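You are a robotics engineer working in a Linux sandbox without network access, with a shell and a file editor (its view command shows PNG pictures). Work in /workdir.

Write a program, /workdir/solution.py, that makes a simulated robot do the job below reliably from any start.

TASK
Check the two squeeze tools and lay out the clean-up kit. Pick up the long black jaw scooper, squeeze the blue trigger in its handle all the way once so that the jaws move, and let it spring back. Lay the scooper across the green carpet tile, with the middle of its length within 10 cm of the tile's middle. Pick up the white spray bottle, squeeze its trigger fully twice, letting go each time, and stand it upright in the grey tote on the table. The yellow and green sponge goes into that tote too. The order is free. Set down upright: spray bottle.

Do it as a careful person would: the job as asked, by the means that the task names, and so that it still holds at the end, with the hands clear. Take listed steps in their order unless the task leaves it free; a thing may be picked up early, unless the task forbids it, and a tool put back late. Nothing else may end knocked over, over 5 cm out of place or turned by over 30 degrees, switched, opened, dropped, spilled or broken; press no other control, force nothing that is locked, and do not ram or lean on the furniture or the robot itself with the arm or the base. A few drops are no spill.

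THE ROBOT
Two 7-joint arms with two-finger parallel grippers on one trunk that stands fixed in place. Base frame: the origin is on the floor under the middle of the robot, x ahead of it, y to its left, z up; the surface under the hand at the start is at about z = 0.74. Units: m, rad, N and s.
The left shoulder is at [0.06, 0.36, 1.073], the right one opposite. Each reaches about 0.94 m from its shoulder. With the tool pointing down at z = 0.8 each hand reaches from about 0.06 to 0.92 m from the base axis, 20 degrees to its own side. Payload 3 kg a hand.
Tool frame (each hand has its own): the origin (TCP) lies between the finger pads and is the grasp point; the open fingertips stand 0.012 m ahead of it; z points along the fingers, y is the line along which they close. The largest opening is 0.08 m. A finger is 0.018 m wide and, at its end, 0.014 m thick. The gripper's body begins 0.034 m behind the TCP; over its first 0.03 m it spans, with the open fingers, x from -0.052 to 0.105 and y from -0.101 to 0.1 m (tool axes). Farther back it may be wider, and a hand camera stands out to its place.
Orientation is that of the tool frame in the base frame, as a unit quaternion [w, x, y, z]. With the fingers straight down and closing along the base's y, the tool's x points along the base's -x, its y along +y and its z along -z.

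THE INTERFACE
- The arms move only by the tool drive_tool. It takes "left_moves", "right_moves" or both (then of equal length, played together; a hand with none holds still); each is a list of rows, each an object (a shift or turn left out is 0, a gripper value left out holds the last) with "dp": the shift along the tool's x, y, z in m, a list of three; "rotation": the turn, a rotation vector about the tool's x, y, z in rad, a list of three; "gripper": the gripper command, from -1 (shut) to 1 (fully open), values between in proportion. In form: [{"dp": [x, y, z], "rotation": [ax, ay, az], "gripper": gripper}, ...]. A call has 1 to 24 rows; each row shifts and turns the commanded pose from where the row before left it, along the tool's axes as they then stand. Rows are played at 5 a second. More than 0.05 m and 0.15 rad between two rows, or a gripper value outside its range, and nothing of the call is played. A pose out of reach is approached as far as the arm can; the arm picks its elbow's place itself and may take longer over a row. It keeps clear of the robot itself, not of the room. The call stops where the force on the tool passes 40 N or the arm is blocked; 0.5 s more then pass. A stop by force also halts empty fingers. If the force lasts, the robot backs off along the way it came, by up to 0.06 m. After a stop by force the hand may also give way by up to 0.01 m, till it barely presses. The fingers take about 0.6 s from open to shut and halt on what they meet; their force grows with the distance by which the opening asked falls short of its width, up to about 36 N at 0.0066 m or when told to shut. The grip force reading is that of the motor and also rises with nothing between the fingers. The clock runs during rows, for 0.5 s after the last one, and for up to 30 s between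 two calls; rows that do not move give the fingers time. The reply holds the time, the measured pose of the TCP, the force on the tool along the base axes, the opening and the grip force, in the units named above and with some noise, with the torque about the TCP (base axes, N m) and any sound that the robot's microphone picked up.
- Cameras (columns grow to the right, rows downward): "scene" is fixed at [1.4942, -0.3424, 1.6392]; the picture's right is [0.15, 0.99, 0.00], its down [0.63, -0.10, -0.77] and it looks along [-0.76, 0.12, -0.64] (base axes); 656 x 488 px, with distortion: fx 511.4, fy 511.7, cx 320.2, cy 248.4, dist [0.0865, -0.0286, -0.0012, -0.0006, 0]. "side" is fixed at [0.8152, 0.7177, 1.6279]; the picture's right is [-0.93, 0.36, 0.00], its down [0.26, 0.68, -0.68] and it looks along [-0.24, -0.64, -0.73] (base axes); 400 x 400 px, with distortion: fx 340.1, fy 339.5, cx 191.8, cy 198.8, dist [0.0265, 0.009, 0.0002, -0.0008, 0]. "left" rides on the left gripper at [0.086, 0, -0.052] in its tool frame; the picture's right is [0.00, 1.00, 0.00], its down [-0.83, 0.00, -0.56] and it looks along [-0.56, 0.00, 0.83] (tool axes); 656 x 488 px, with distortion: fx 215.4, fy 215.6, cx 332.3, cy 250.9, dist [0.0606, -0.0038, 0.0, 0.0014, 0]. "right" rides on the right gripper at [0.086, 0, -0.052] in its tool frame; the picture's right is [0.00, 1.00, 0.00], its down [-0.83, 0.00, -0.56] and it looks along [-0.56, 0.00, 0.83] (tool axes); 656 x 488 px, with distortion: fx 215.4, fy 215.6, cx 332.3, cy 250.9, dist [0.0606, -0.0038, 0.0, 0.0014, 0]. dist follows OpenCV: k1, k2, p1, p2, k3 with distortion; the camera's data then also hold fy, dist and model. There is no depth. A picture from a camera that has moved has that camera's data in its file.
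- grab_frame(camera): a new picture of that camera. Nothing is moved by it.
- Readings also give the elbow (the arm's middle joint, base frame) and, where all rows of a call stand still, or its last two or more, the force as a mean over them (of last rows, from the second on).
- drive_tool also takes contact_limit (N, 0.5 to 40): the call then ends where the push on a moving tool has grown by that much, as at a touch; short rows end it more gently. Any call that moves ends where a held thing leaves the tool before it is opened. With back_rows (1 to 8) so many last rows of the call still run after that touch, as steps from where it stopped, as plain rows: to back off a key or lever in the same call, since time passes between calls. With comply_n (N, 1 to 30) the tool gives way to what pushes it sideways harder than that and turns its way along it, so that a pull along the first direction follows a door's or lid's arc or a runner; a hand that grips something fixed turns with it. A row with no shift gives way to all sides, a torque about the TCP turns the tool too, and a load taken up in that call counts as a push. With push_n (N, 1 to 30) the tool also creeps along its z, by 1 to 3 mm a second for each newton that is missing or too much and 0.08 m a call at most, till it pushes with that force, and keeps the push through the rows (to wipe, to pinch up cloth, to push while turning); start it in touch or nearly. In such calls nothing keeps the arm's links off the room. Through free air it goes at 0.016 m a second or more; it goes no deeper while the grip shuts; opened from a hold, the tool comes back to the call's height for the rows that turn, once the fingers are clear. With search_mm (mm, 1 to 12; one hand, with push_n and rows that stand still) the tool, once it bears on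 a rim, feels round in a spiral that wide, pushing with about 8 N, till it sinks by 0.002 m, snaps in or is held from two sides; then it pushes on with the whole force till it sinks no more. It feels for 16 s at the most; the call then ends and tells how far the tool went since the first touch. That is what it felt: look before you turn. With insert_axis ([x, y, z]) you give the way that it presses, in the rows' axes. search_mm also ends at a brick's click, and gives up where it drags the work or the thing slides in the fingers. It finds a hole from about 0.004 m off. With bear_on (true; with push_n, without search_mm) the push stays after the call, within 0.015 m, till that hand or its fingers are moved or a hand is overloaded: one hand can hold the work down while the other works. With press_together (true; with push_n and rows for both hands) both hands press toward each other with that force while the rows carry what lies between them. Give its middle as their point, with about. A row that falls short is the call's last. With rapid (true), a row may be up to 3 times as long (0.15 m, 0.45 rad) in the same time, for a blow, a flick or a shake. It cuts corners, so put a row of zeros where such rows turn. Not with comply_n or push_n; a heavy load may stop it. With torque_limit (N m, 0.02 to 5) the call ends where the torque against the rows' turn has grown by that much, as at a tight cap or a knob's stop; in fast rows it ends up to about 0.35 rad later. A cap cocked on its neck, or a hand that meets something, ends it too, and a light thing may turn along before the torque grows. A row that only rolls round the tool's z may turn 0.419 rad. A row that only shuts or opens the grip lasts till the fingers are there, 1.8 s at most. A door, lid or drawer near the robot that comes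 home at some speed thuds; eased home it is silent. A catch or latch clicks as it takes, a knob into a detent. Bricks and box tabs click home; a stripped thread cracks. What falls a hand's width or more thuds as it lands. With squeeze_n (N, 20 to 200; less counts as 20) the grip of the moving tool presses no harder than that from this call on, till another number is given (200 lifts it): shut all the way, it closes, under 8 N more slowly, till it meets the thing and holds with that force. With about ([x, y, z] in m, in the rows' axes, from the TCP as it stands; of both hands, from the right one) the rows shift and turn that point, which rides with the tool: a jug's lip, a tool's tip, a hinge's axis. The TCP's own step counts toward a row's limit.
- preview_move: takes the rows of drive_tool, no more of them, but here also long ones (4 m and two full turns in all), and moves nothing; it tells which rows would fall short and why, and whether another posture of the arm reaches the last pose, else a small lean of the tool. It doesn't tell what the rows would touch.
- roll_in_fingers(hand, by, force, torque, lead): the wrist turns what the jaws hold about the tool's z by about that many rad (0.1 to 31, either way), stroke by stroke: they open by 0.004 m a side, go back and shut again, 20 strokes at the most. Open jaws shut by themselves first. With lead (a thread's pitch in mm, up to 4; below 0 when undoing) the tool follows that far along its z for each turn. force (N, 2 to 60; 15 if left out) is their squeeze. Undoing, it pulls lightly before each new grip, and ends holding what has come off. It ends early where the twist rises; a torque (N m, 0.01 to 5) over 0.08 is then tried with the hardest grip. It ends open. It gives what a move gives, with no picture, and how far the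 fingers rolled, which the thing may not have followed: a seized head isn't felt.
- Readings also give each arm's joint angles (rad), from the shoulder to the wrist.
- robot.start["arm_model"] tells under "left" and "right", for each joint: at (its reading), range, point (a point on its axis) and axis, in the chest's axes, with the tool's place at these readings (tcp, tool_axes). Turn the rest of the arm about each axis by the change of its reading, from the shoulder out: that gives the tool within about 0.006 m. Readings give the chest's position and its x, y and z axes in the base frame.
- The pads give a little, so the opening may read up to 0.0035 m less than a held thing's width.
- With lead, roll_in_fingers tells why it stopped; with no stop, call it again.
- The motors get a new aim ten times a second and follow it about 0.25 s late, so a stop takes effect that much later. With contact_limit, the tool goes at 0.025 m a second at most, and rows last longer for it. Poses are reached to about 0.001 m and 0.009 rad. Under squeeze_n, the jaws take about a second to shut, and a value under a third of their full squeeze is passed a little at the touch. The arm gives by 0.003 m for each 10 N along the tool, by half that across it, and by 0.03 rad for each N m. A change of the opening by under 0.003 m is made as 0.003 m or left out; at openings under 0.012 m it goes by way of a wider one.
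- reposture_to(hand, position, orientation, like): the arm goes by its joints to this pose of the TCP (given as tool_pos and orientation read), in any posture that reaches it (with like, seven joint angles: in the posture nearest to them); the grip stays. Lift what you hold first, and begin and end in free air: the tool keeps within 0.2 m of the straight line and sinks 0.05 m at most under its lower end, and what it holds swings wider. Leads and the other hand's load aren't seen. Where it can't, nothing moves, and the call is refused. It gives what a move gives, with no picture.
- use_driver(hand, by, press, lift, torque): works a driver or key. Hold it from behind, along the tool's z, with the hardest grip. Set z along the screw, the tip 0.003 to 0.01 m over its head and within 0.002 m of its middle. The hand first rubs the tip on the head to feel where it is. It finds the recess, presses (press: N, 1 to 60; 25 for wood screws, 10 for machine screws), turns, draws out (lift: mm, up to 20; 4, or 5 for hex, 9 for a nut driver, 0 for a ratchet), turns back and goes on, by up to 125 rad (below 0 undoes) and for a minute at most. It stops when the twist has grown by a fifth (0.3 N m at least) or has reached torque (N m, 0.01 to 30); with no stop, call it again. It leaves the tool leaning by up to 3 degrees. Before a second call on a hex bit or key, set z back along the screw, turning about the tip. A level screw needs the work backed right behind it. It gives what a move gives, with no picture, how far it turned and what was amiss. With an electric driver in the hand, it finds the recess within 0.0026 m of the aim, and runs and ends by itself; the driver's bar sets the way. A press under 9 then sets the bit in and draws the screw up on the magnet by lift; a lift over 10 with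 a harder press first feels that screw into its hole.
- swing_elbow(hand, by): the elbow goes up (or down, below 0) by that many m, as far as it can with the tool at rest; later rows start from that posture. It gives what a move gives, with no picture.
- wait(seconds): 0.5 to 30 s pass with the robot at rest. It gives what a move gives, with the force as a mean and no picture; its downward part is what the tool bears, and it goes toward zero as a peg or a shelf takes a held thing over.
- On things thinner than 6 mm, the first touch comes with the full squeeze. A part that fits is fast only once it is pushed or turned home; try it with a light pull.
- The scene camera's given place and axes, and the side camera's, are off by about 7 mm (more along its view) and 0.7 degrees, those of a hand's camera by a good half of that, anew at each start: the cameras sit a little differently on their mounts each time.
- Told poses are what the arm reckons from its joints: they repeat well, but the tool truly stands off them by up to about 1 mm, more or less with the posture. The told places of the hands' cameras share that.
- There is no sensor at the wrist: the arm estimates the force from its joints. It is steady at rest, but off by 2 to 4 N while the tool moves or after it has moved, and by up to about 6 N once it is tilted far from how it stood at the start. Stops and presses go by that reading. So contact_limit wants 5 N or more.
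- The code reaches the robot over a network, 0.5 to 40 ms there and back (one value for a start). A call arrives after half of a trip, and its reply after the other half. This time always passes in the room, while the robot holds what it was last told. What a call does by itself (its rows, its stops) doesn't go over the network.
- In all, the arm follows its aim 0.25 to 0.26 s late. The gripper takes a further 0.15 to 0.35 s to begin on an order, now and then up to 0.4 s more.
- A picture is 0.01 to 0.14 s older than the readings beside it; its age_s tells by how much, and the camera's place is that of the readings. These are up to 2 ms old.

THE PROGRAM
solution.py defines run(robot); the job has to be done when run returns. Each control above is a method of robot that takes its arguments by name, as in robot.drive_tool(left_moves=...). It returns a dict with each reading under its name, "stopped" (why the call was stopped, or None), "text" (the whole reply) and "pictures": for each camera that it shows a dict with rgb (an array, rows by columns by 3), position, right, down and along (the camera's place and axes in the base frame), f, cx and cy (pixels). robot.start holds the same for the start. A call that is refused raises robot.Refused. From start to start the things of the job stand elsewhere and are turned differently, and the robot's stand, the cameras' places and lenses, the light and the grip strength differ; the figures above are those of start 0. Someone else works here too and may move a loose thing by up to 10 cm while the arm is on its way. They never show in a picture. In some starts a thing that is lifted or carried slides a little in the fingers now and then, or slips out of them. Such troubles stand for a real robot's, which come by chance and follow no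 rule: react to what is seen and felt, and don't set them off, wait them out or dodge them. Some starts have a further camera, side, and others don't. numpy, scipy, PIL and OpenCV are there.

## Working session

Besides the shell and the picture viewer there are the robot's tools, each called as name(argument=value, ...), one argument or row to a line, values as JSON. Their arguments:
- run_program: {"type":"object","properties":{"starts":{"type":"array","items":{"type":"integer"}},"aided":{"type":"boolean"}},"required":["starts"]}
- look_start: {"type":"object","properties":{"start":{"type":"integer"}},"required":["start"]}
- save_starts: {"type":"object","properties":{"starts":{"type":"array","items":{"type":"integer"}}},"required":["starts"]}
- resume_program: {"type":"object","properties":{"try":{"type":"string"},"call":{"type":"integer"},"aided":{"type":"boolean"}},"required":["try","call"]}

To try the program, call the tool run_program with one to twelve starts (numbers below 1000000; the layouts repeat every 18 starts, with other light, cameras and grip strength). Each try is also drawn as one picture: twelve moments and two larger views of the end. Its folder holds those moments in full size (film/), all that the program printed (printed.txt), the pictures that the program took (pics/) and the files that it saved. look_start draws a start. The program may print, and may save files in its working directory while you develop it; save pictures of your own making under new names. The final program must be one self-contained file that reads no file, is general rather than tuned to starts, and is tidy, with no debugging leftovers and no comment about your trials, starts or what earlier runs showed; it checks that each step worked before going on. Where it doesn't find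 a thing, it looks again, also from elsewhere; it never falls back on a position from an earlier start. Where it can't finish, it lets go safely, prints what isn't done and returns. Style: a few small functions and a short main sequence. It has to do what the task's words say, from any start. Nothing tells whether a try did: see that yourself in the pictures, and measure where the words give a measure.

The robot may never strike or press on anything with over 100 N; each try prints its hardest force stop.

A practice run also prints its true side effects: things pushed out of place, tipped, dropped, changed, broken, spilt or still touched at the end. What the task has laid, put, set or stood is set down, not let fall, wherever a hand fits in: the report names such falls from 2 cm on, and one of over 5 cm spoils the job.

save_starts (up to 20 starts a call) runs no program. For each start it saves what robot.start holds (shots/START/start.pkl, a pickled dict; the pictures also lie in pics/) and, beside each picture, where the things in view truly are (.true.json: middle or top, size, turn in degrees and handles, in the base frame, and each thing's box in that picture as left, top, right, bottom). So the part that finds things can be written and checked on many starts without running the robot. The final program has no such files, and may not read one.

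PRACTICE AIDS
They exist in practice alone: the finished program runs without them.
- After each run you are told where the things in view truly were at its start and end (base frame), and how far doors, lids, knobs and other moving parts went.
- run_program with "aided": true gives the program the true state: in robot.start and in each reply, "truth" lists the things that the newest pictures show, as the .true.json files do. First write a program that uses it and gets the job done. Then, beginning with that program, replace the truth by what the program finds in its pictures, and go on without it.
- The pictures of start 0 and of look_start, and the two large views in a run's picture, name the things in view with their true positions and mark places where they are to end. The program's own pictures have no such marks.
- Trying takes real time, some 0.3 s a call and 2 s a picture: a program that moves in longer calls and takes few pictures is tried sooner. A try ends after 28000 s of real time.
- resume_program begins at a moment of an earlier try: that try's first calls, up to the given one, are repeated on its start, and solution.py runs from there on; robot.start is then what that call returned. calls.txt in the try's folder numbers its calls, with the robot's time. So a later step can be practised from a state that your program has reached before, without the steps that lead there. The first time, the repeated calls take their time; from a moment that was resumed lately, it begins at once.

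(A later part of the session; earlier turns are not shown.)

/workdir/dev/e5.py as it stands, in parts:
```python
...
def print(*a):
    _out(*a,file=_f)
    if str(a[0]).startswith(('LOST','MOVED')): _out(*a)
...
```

View /workdir/out/a.png

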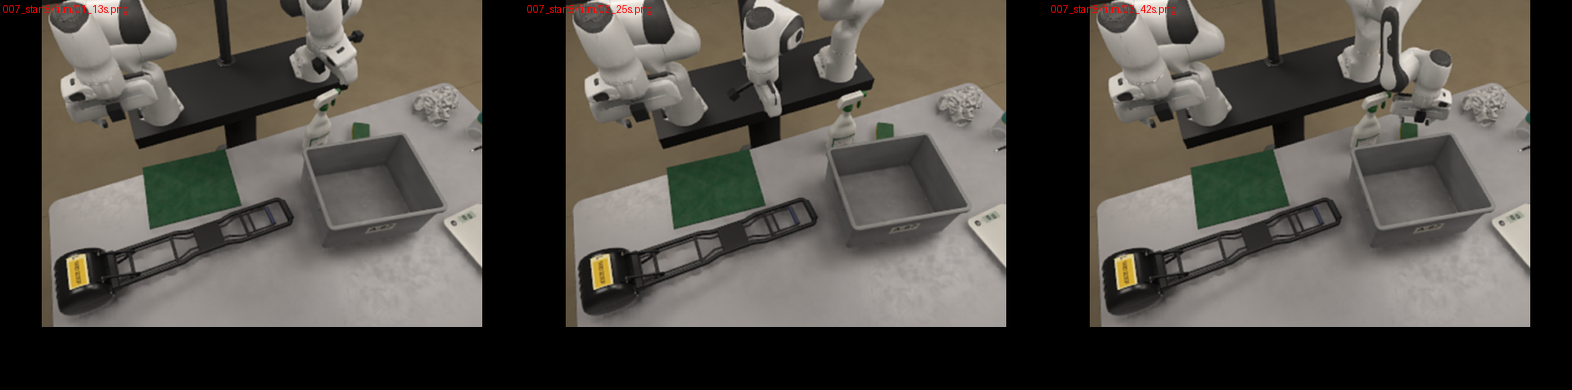

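```bash
cd /workdir && ls -la . dev runs && cat dev/e5.py
```

```text
.:
total 48
drwxr-xr-x  8 agent agent 4096 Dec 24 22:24 .
drwxr-xr-x 22 root  root  4096 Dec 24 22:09 ..
drwxr-xr-x  2 agent agent 4096 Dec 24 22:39 dev
drwxr-xr-x  2 agent agent 4096 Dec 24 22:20 out
drwxr-xr-x  2 agent agent 4096 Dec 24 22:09 pics
drwxr-xr-x 24 agent agent 4096 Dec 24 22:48 runs
drwxr-xr-x 20 agent agent 4096 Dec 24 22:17 shots
-rw-r--r--  1 agent agent 9555 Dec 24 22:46 solution.py
drwxr-xr-x  3 agent agent 4096 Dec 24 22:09 start0

dev:
total 56
drwxr-xr-x 2 agent agent 4096 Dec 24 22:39 .
drwxr-xr-x 8 agent agent 4096 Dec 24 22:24 ..
-rw-r--r-- 1 agent agent 2259 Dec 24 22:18 base.py
-rw-r--r-- 1 agent agent 1704 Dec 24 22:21 cam.py
-rw-r--r-- 1 agent agent 1597 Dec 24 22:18 e1.py
-rw-r--r-- 1 agent agent 2089 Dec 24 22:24 e2.py
-rw-r--r-- 1 agent agent 2924 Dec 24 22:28 e3.py
-rw-r--r-- 1 agent agent 2844 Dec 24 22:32 e4.py
-rw-r--r-- 1 agent agent 9555 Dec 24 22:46 e5.py
-rw-r--r-- 1 agent agent 1200 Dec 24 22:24 kin.py
-rw-r--r-- 1 agent agent  523 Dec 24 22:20 mont.py
-rw-r--r-- 1 agent agent  640 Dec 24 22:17 summ.py

runs:
total 96
drwxr-xr-x 24 agent agent 4096 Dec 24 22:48 .
drwxr-xr-x  8 agent agent 4096 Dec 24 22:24 ..
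drwxr-xr-x  4 agent agent 4096 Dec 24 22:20 002_start0
drwxr-xr-x  4 agent agent 4096 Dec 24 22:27 003_start0
drwxr-xr-x  4 agent agent 4096 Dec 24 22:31 004_start0
drwxr-xr-x  4 agent agent 4096 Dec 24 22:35 005_start0
drwxr-xr-x  4 agent agent 4096 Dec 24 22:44 006_start1
drwxr-xr-x  4 agent agent 4096 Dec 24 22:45 006_start2
drwxr-xr-x  4 agent agent 4096 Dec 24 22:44 006_start3
drwxr-xr-x  4 agent agent 4096 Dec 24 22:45 006_start4
drwxr-xr-x  4 agent agent 4096 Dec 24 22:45 006_start5
drwxr-xr-x  4 agent agent 4096 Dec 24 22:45 006_start6
drwxr-xr-x  4 agent agent 4096 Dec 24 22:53 007_start10
drwxr-xr-x  4 agent agent 4096 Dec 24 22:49 007_start11
drwxr-xr-x  4 agent agent 4096 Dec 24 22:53 007_start12
drwxr-xr-x  4 agent agent 4096 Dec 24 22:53 007_start13
drwxr-xr-x  4 agent agent 4096 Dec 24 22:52 007_start14
drwxr-xr-x  4 agent agent 4096 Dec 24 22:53 007_start15
drwxr-xr-x  4 agent agent 4096 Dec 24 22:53 007_start16
drwxr-xr-x  4 agent agent 4096 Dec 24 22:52 007_start17
drwxr-xr-x  4 agent agent 4096 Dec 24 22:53 007_start21
drwxr-xr-x  4 agent agent 4096 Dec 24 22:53 007_start7
drwxr-xr-x  4 agent agent 4096 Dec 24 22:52 007_start8
drwxr-xr-x  4 agent agent 4096 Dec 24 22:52 007_start9
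import numpy as np, cv2, json, pickle
from scipy.spatial.transform import Rotation as Rot
np.set_printoptions(precision=4, suppress=True, linewidth=160)
X,Y,UP=np.eye(3)
def unit(v): v=np.asarray(v,float); return v/np.linalg.norm(v)
def frame(z, y):
    z=unit(z); y=unit(np.asarray(y,float)-z*np.dot(y,z)); return np.c_[np.cross(y,z),y,z]
def rot(v): return Rot.from_rotvec(np.asarray(v,float)).as_matrix()
def wrap(a,c=0.): return (a-c+np.pi)%(2*np.pi)-np.pi+c
DOWN=frame(-UP,Y)
def top(yaw,pitch=0.): return rot(UP*yaw)@rot(Y*pitch)@DOWN
class Lost(Exception): pass
_out=print; _f=open('log.txt','w')
def print(*a):
    _out(*a,file=_f)
    if str(a[0]).startswith(('LOST','MOVED')): _out(*a)
TR={}; LOG=[]
class Hand:
    def __init__(s,robot,name,state):
        s.r,s.name,s.st=robot,name,state; s.side=1 if name=='left' else -1
        s.shoulder=np.array([0.06,0.36*s.side,1.073])
    def take(s,rep):
        s.st.update(rep)
        for t in rep.get('truth',[]): TR[t['name']]=t
        return rep
    def get(s,k): return np.array(s.st[s.name+'_'+k])
    pos=property(lambda s:s.get('tool_pos'))
    R=property(lambda s:Rot.from_quat(np.roll(s.get('orientation'),-1)).as_matrix())
    width=property(lambda s:float(s.get('gripper_width')))
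    def drive(s,rows,**kw):
        for i in range(0,len(rows),24):
            rep=s.take(s.r.drive_tool(**{s.name+'_moves':rows[i:i+24]},**kw))
            if rep['stopped'] or 'heard' in rep: print('  !',rep['time_s'],s.name,rep['stopped'],rep.get('heard'))
            if rep['stopped']:
                if 'left the tool' in rep['stopped']:
                    if any('gripper' in r for r in rows): return s.drive([r for r in rows if 'dp' not in r][-4:]+[{}]*3)
                    _out('LOST',rep['time_s'],rep['stopped'][:40],LOG[-1][0]); raise Lost()
                break
        return rep
    def azimuth(s,p): return np.arctan2(p[1]-s.shoulder[1],p[0]-s.shoulder[0])
    def path(s,p,R,step):
        p0,R0=s.pos,s.R; D=R0.T@R
        q=Rot.from_matrix(D).as_quat(); tw=2*np.arctan2(q[2],q[3])
        q7=s.get('joint angles')[6]-s.side*(s.azimuth(p)-s.azimuth(p0))
        tw=-s.side*(wrap(q7-s.side*tw,-0.785)-q7)
        sw=Rot.from_matrix(D@rot(-UP*tw)).as_rotvec()
        n=max(1,int(np.ceil(max(np.linalg.norm(p-p0)/step,(np.linalg.norm(sw)+abs(tw))/0.14))))
        Rs=[R0@rot(sw*i/n)@rot(UP*tw*i/n) for i in range(n+1)]
        return [{'dp':(a.T@(p-p0)/n).tolist(),'rotation':Rot.from_matrix(a.T@b).as_rotvec().tolist()} for a,b in zip(Rs,Rs[1:])]
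    def move(s,p,R=None,step=0.04,**kw):
        p=np.asarray(p,float); R=s.R if R is None else R
        rep=s.drive(s.path(p,R,step),**kw)
        e=np.linalg.norm(s.pos-p); a=np.linalg.norm(Rot.from_matrix(s.R.T@R).as_rotvec())
        print(rep['time_s'],s.name,p,'SHORT %.3f %.3f'%(e,a) if e>0.004 or a>0.03 else '','w',s.width,'F',s.get('wrist_force'),'q',s.get('joint angles').round(1))
    def grip(s,w,n=5):
        try: s.drive([{'gripper':w/0.04-1}]+[{}]*n)
        except Lost: pass
        print('  grip',s.name,w,s.width,s.get('gripper_force'))
    def look(s,tag,cam=None):
        cam=cam or s.name; rep=s.take(s.r.grab_frame(camera=cam))
        LOG.append((tag,cam,rep['pictures'][cam],rep.get('truth'),s.pos,s.R,s.width))
    def reach(s,p,R):
        f=p-0.207*R[:,2]; d=s.shoulder-f; d=unit(d-R[:,2]*(d@R[:,2])); return np.linalg.norm(f+0.088*d-s.shoulder)
    def margin(s,p,yaw): return 2.86-abs(wrap(s.side*(yaw-s.azimuth(p))+0.785))
def say(n): t=TR[n]; print('    ',n,{k:t[k] for k in ('centre','yaw','tilt','now') if k in t})
def bottle():
    t=TR['spray bottle']; return np.r_[t['centre'][:2],0.74],np.radians(t['yaw'])
def pick_bottle(L):
    for k in range(3):
        s,a=bottle(); flip=0 if L.margin(s,a)>0.5 else np.pi
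        L.move(np.r_[L.pos[:2],max(L.pos[2],1.08)]); L.move(s+UP*0.37,top(a+flip,0.35)); L.look('bottle'); say('spray bottle')
        if np.linalg.norm(bottle()[0]-s)<0.005: break
        print('MOVED bottle')
    L.move(s+UP*0.30,top(a+flip)); L.look('bottle2'); say('spray bottle')
    L.move(s+rot(UP*a)@X*0.002+UP*0.256,top(a+flip),0.02); L.look('bottle3'); say('spray bottle')
    L.grip(0); L.look('bottle_held0'); L.move(L.pos+UP*0.06,step=0.015); L.look('bottle_held'); say('spray bottle')
    return flip
def job(robot,L,Rh):
    for h,y in((L,0.15),(Rh,-0.42)): h.move([0.56,y,1.27],top(0,0.42)); h.look('survey')
    for h,y in((L,0.33),(Rh,-0.15)): h.move([0.45,y,1.25],top(0,0.3)); h.look('survey2')
    Rh.move([0.45,-0.45,1.15],DOWN)
    flip=pick_bottle(L); S=np.array([0.42,-0.12,0.745])
    L.move(S+UP*0.311,top(np.pi/2+flip),0.03); say('spray bottle')
    L.move(S+UP*0.265,step=0.015); L.move(S+UP*0.245,step=0.005,contact_limit=6); L.grip(0.08); L.move(S+UP*0.37); L.look('parked'); say('spray bottle')
    for k in range(3):
        c=np.array(TR['sponge']['corners']); sp=np.array(TR['sponge']['centre'])
        e=[c[1]-c[0],c[2]-c[1]]; e.sort(key=np.linalg.norm); a=np.arctan2(e[1][1],e[1][0]); a=wrap(2*a)/2
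        L.move(np.r_[sp[:2],1.1],top(a)); L.move(np.r_[sp[:2],0.97],top(a,0.2)); L.look('sponge'); say('sponge')
        if np.linalg.norm(TR['sponge']['centre']-sp)<0.005: break
        print('MOVED sponge')
    L.move(np.r_[sp[:2],0.84],top(a),0.02); L.look('sponge2'); say('sponge')
    L.move(np.r_[sp[:2],0.762],top(a),0.02); L.grip(0.048); L.look('sponge_held0'); L.move(np.r_[sp[:2],0.98],step=0.03); L.look('sponge_held')
    t=np.array(TR['grey tote']['centre']); ty=wrap(4*np.radians(TR['grey tote']['yaw']))/4
    p=t+rot(UP*ty)@X*(-0.015); R=top(ty,-0.12 if t[0]>0.8 else 0)
    L.move(np.r_[p[:2],0.98],R); L.look('sponge_held2'); L.move(np.r_[p[:2],0.769],R,0.02); L.grip(0.08); L.move(np.r_[p[:2],0.98]); L.look('sponge_in'); say('sponge')
    L.move([0.6,0.12,1.25],top(0,0.2)); L.look('tote')
    flip=pick_bottle(L); S=np.array([0.42,-0.15,0.80])
    L.move(S+UP*0.256,top(np.pi+flip),0.03); L.look('station'); say('spray bottle')
    H=frame(Y,-X); G=S+[0.0145,0,0.214]
    Rh.move(G+[0,-0.2,0.05],frame([0,1,-1],-X)); Rh.move(G+[0,-0.12,0],H); Rh.look('side'); say('spray bottle')
    Rh.move(G,H,0.015)
    for i in range(2):
        rows=[{'gripper':0.064/0.04-1},{},{}]
        for w in (0.06,0.056,0.052): rows+=[{'gripper':w/0.04-1,'dp':[0,0.0017,0]},{}]
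        Rh.drive(rows+[{'gripper':-1},{},{},{}]); print('  squeezed',Rh.width,Rh.get('gripper_force'),Rh.get('wrist_force')); Rh.look('squeezed'); say('spray bottle trigger')
        rows=Rh.path(G,H,0.003); rows[0]['gripper']=1; Rh.drive(rows+[{}]*3)
    Rh.move(G+[0,-0.12,0],H,0.03); Rh.move(G+[0,-0.25,0.1],frame([0,1,-1],-X)); Rh.move([0.45,-0.45,1.15],DOWN)
    L.move(S+UP*0.395,step=0.03); L.look('high'); say('spray bottle')
    along=abs(np.cos(np.radians(TR['grey tote']['yaw'])-ty))>0.5
    p=t+rot(UP*ty)@(np.array([-0.115,0.03,0]) if along else np.array([-0.04,-0.11,0]))
    R=top(ty-np.pi/2 if along else ty)
    L.move(np.r_[p[:2],1.195],R,0.03); L.look('over_tote'); say('spray bottle')
    L.move(np.r_[p[:2],1.02],R,0.02); L.move(np.r_[p[:2],0.99],R,0.005,contact_limit=6); L.grip(0.08); L.move(np.r_[p[:2],1.12]); L.look('bottle_in'); say('spray bottle')
    L.move([0.5,0.1,1.15],DOWN)
    def scf():
        h=np.array(TR['jaw scooper']['handles'][0]); c=np.array(TR['jaw scooper']['centre'])
        u=unit(h-c); v=unit(np.cross(UP,u)); return h,u,v,np.cross(u,v)
    for k in range(3):
        h,u,v,w=scf(); R=frame(-w,u); g=h-0.397*u
        Rh.move(g+UP*0.2,R@rot(Y*0.3)); Rh.look('scooper'); say('jaw scooper')
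        if np.linalg.norm(scf()[0]-h)<0.005: break
        print('MOVED scooper')
    Rh.grip(0.04); Rh.move(g+w*0.07,R); Rh.look('scooper2'); say('jaw scooper'); Rh.move(g-w*0.002,R,0.02); Rh.grip(0); Rh.look('scooper_held0')
    Rh.move(g+UP*0.11,R,0.015); Rh.look('scooper_held'); say('jaw scooper')
    tile=np.array(TR['carpet tile']['centre']); g2=np.r_[(tile-0.067*u)[:2],g[2]]
    Rh.move(g2+UP*0.11,R,0.02); Rh.look('scooper_held2'); say('jaw scooper')
    h,u,v,w=scf()
    def P(a,d,th):
        y=u*np.cos(th)+w*np.sin(th); z=u*np.sin(th)-w*np.cos(th)
        return h+a*u+d*w+0.04*y-0.012*z, frame(z,y)
    th=0.3
    L.move(h+[0.03,-0.04,0.2],top(0,0.3)); L.look('handle0')
    L.move(h+[0.03,-0.05,0.08],top(0,0.2)); L.look('handle'); say('jaw scooper'); h,u,v,w=scf()
    L.move(*P(-0.078,0.03,th)); L.move(*P(-0.078,-0.006,th),0.01); L.move(*P(-0.060,-0.006,th),0.005)
    L.move(*P(-0.061,-0.012,0),0.005)
    rows=[]
    for wd in np.linspace(0.075,0.049,7): rows+=[{'gripper':wd/0.04-1,'dp':[0,0.0015,0]},{}]
    L.drive(rows+[{'gripper':-1},{},{},{}]); print('  squeezed',L.width,L.get('gripper_force'),L.get('wrist_force')); L.look('squeezed2'); say('scooper trigger')
    rows=L.path(*P(-0.061,-0.012,0),0.004); rows[0]['gripper']=1; L.drive(rows+[{}]*3)
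    L.move(*P(-0.060,-0.006,th),0.005); L.move(*P(-0.076,-0.002,th),0.005); L.move(*P(-0.078,0.08,th),0.02); L.look('handle2'); say('jaw scooper')
    L.move([0.5,0.1,1.15],DOWN)
    Rh.move(g2+UP*0.02,R,0.02); Rh.move(g2,R,0.005); Rh.grip(0.04); Rh.move(g2+UP*0.2); Rh.move([0.5,-0.42,1.25],top(0,0.4)); Rh.look('end'); say('jaw scooper')
def run(robot):
    st=dict(robot.start); L=Hand(robot,'left',st); Rh=Hand(robot,'right',st); L.take(robot.start)
    try: job(robot,L,Rh)
    except Lost:
        print('LOST', L.pos,L.width,Rh.pos,Rh.width); robot.wait(seconds=2); L.look('lost'); Rh.look('lost'); L.look('lost','scene')
        for n in('spray bottle','sponge','jaw scooper'): say(n)
    _f.close(); pickle.dump(LOG,open('log.pkl','wb'))
```

```bash
cd /workdir && cat dev/cam.py dev/mont.py dev/summ.py dev/kin.py
```

```text
import numpy as np, cv2, json
from PIL import Image
def load(f):
    p=json.load(open(f.replace('.png','.json')))
    p={k:(np.array(v) if isinstance(v,list) else v) for k,v in p.items()}
    p['rgb']=np.array(Image.open(f).convert('RGB')); return p
def project(p,X):
    d=np.asarray(X,float)-p['position']
    z=d@p['along']; x=d@p['right']/z; y=d@p['down']/z
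    k1,k2,p1,p2,k3=p['dist']; r=x*x+y*y; s=1+k1*r+k2*r*r+k3*r**3
    u=p['f']*(x*s+2*p1*x*y+p2*(r+2*x*x))+p['cx']; v=p['fy']*(y*s+p1*(r+2*y*y)+2*p2*x*y)+p['cy']
    bad=(z<=0.01)|(r>5)
    return np.stack([np.where(bad,-1e3,u),np.where(bad,-1e3,v)],-1)
def rect(p,o,a,b,ar,br,res,grid=0.01):
    A=np.arange(ar[0],ar[1],res); B=np.arange(br[1],br[0],-res)
    X=o+A[None,:,None]*a+B[:,None,None]*b
    uv=project(p,X).astype(np.float32)
    im=cv2.remap(p['rgb'],uv[...,0],uv[...,1],cv2.INTER_CUBIC)
    im=(255*(im/255.)**0.7).astype(np.uint8)
    if grid:
        ov=im.copy()
        for g in np.arange(np.ceil(ar[0]/grid),ar[1]/grid):
            x=int(round((g*grid-ar[0])/res)); cv2.line(ov,(x,0),(x,im.shape[0]),(255,0,0) if g%5==0 else (0,255,255),1)
        for g in np.arange(np.ceil(br[0]/grid),br[1]/grid):
            y=int(round((br[1]-g*grid)/res)); cv2.line(ov,(0,y),(im.shape[1],y),(255,0,0) if g%5==0 else (0,255,255),1)
        im=cv2.addWeighted(im,0.7,ov,0.3,0)
        for g in np.arange(np.ceil(ar[0]/grid),ar[1]/grid):
            if g%5==0: cv2.putText(im,'%d'%round(g*grid*1000),(int((g*grid-ar[0])/res),12),0,0.45,(255,255,0),1)
        for g in np.arange(np.ceil(br[0]/grid),br[1]/grid):
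            if g%5==0: cv2.putText(im,'%d'%round(g*grid*1000),(0,int((br[1]-g*grid)/res)),0,0.45,(255,255,0),1)
    return im
import sys
from PIL import Image, ImageDraw
out=sys.argv[1]; cols=int(sys.argv[2]); sc=float(sys.argv[3]); fs=sys.argv[4:]
ims=[Image.open(f).convert('RGB') for f in fs]
w,h=int(656*sc),int(488*sc)
W=Image.new('RGB',(w*cols,h*((len(ims)+cols-1)//cols)))
for i,(im,f) in enumerate(zip(ims,fs)):
    k=min(w/im.width,h/im.height); im=im.resize((int(im.width*k),int(im.height*k)),Image.LANCZOS)
    ImageDraw.Draw(im).text((3,3),'/'.join(f.split('/')[-3:]),fill=(255,0,0))
    W.paste(im,(w*(i%cols),h*(i//cols)))
W.save(out)
import json,pickle,glob,sys
import numpy as np
from PIL import Image
for s in map(int,sys.argv[1:]):
    th={}
    for f in glob.glob(f'shots/{s}/pics/*.true.json'):
        for t in json.load(open(f))['things']: th[t['name']]=t
    d=pickle.load(open(f'shots/{s}/start.pkl','rb'))
    print('==',s,list(d['pictures']),d['left_tool_pos'],d['right_tool_pos'],d['chest position'],d['pictures']['scene']['position'],d['pictures']['scene']['f'], d['pictures']['scene']['rgb'].shape)
    for n,t in th.items():
        if n=='rack box': continue
        print('  ',n,{k:v for k,v in t.items() if k not in('name','box','corners','moves','now')})
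import numpy as np, pickle
from scipy.spatial.transform import Rotation as Rot
from scipy.optimize import least_squares
class Kin:
    def __init__(s,start,h):
        m=start['arm_model'][h]; s.at=np.array(m['at']); s.rng=np.array(m['range'])
        A=np.array(start['chest axes']).T; c=np.array(start['chest position'])
        s.pt=np.array(m['point'])@A.T+c; s.ax=np.array(m['axis'])@A.T; s.ax/=np.linalg.norm(s.ax,axis=1)[:,None]
        s.tcp=A@np.array(m['tcp'])+c; s.R=A@np.array(m['tool_axes']).T
    def fk(s,q):
        R=np.eye(3); t=np.zeros(3); P=[];A=[]
        for p,a,d in zip(s.pt,s.ax,q-s.at):
            P.append(R@p+t); A.append(R@a)
            r=Rot.from_rotvec(a*d).as_matrix(); t=t+R@(p-r@p); R=R@r
        return R@s.tcp+t,R@s.R,np.array(P),np.array(A)
    def ik(s,p,R,q0,w=0.02):
        mid=s.rng.mean(1); half=(s.rng[:,1]-s.rng[:,0])/2
        def f(q):
            a,B,_,_=s.fk(q); return np.r_[(a-p)*5,Rot.from_matrix(B@R.T).as_rotvec(),w*((q-mid)/half)**3,0.002*(q-q0)]
        r=least_squares(f,np.clip(q0,s.rng[:,0]+1e-3,s.rng[:,1]-1e-3),bounds=(s.rng[:,0],s.rng[:,1]))
        return r.x,np.linalg.norm(r.fun[:6]),np.minimum(r.x-s.rng[:,0],s.rng[:,1]-r.x).min()
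```

```bash
cd /workdir && cat > dev/logs.py <<'E'
import pickle,glob,numpy as np,cv2,os
from PIL import Image, ImageDraw
np.set_printoptions(precision=4,suppress=True,linewidth=170)
def runs(pat='00[67]_*'):
    return sorted(glob.glob('/workdir/runs/'+pat),key=lambda s:(s.split('/')[-1][:3],int(s.split('start')[-1])))
def load(r): return pickle.load(open(r+'/log.pkl','rb'))
def tr(e,name):
    for t in e[3] or []:
        if t['name']==name: return t
def sheet(ims,out='/workdir/out/a.png',cols=3,sc=1.0,labels=None):
    ims=[Image.fromarray(np.ascontiguousarray(i)).convert('RGB') for i in ims]
    w=int(max(i.width for i in ims)*sc); h=int(max(i.height for i in ims)*sc)
    W=Image.new('RGB',(w*cols,h*((len(ims)+cols-1)//cols)))
    for k,im in enumerate(ims):
        im=im.resize((int(im.width*sc),int(im.height*sc)),Image.LANCZOS)
        if labels: ImageDraw.Draw(im).text((3,3),labels[k],fill=(255,0,0))
        W.paste(im,(w*(k%cols),h*(k//cols)))
    W.save(out)
E
cd dev && python -c "
from logs import *
L=load('/workdir/runs/007_start9')
print([e[0]+':'+e[1][0] for e in L])
sheet([e[2]['rgb'] for e in L[:4]],cols=2,labels=[e[0] for e in L[:4]])
for t in L[0][3]: print(t)
"
```

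```text
['survey:l', 'survey:r', 'survey2:l', 'survey2:r', 'bottle:l', 'bottle2:l', 'bottle3:l', 'bottle_held0:l', 'bottle_held:l', 'parked:l', 'sponge:l', 'sponge2:l', 'sponge_held0:l', 'sponge_held:l', 'sponge_held2:l', 'sponge_in:l', 'tote:l', 'bottle:l', 'bottle2:l', 'bottle3:l', 'bottle_held0:l', 'bottle_held:l', 'station:l', 'side:r', 'squeezed:r', 'squeezed:r', 'high:l', 'over_tote:l', 'bottle_in:l', 'scooper:r', 'scooper2:r', 'scooper_held0:r', 'scooper_held:r', 'scooper_held2:r', 'handle0:l', 'handle:l', 'squeezed2:l', 'handle2:l', 'end:r']
{'name': 'sponge', 'centre': [0.424, 0.308, 0.756], 'corners': [[0.472, 0.333, 0.757], [0.419, 0.362, 0.743], [0.376, 0.283, 0.743], [0.429, 0.254, 0.743]], 'top_z': 0.772}
{'name': 'grey tote', 'centre': [0.717, 0.088, 0.83], 'size': [0.36, 0.3, 0.18], 'yaw': 21.0, 'tilt': 0, 'foot_top_z': [0.74, 0.92]}
{'name': 'jaw scooper', 'centre': [0.635, -0.443, 0.782], 'size': [0.12, 0.032, 0.604], 'yaw': 2.0, 'tilt': 96, 'foot_top_z': [0.735, 0.828], 'handles': [[0.625, -0.155, 0.752]]}
{'name': 'scooper trigger', 'centre': [0.636, -0.464, 0.784], 'handles': [[0.628, -0.218, 0.759]], 'moves': 'slides', 'axis': [-0.03, 0.99, -0.1], 'now': -0.0, 'shut_open': [0.0, 0.034]}
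{'name': 'carpet tile', 'centre': [0.47, -0.45, 0.742], 'size': [0.32, 0.26, 0.005], 'yaw': -90.0, 'tilt': 0, 'foot_top_z': [0.74, 0.745]}
{'name': 'spray bottle', 'centre': [0.404, -0.149, 0.875], 'size': [0.111, 0.058, 0.27], 'yaw': -43.0, 'tilt': 0, 'foot_top_z': [0.74, 1.01]}
{'name': 'spray bottle trigger', 'centre': [0.377, -0.124, 0.965], 'handles': [[0.372, -0.12, 0.96]], 'moves': 'turns', 'axis': [-0.68, -0.73, 0.0], 'pivot': [0.38, -0.127, 0.988], 'now': -0.0, 'shut_open': [0.0, 20.0]}
{'name': 'rack box', 'top': [0.717, 0.088, 0.744], 'size': [0.325, 0.265], 'yaw': 21.0}
```

View /workdir/out/a.png

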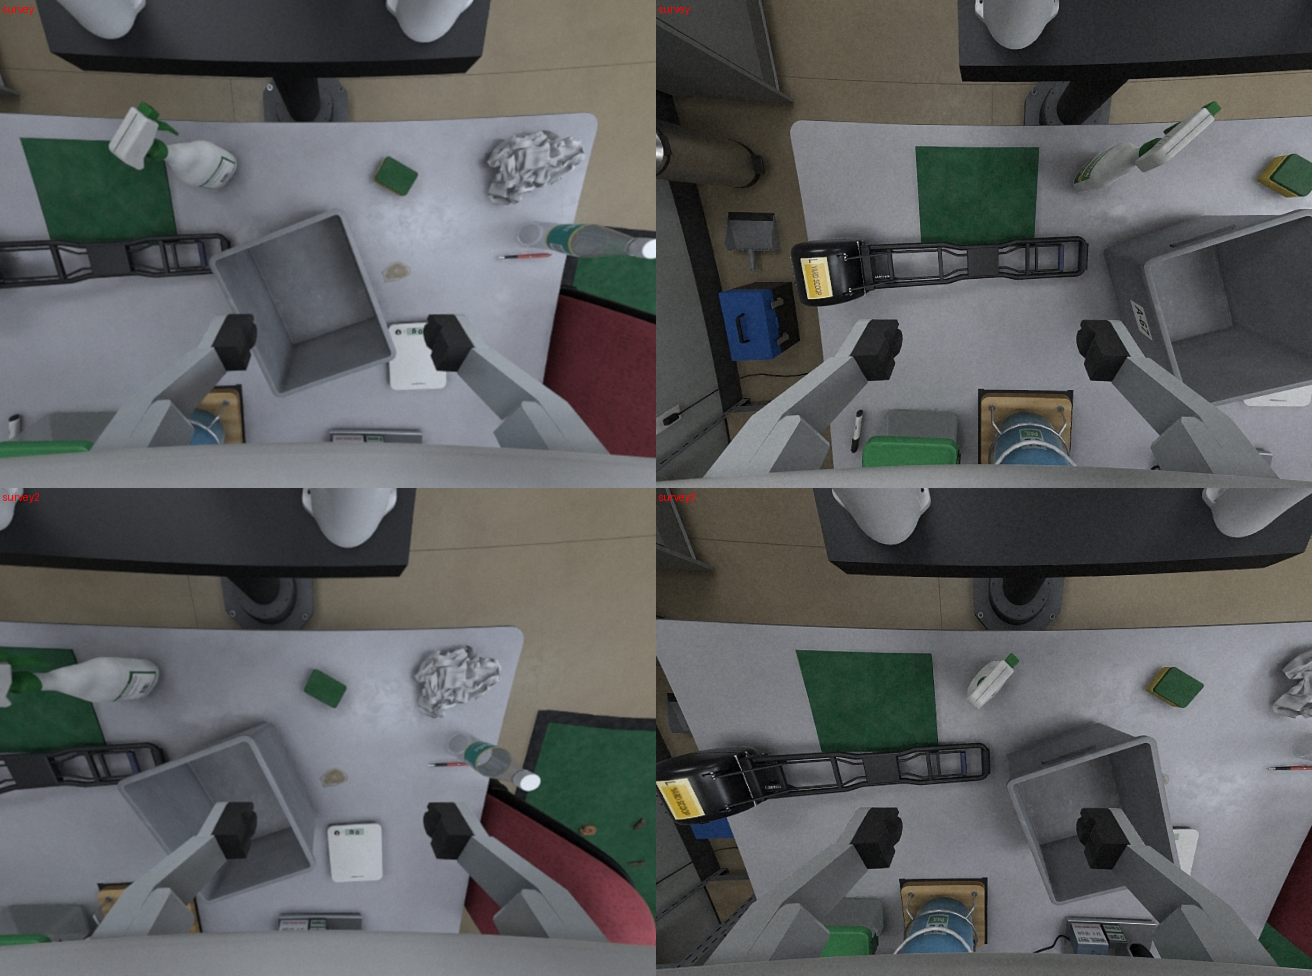

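```bash
cd /workdir/dev && python -c "
from logs import *
R=runs()
ims=[];lab=[]
for r in R:
    L=load(r); ims.append(L[0][2]['rgb']); lab.append(r.split('/')[-1])
sheet(ims,cols=4,sc=0.6,labels=lab)
ims=[]
for r in R:
    L=load(r); ims.append(L[1][2]['rgb'])
sheet(ims,'/workdir/out/b.png',cols=4,sc=0.6,labels=lab)
"
```

```text
(no output)
```

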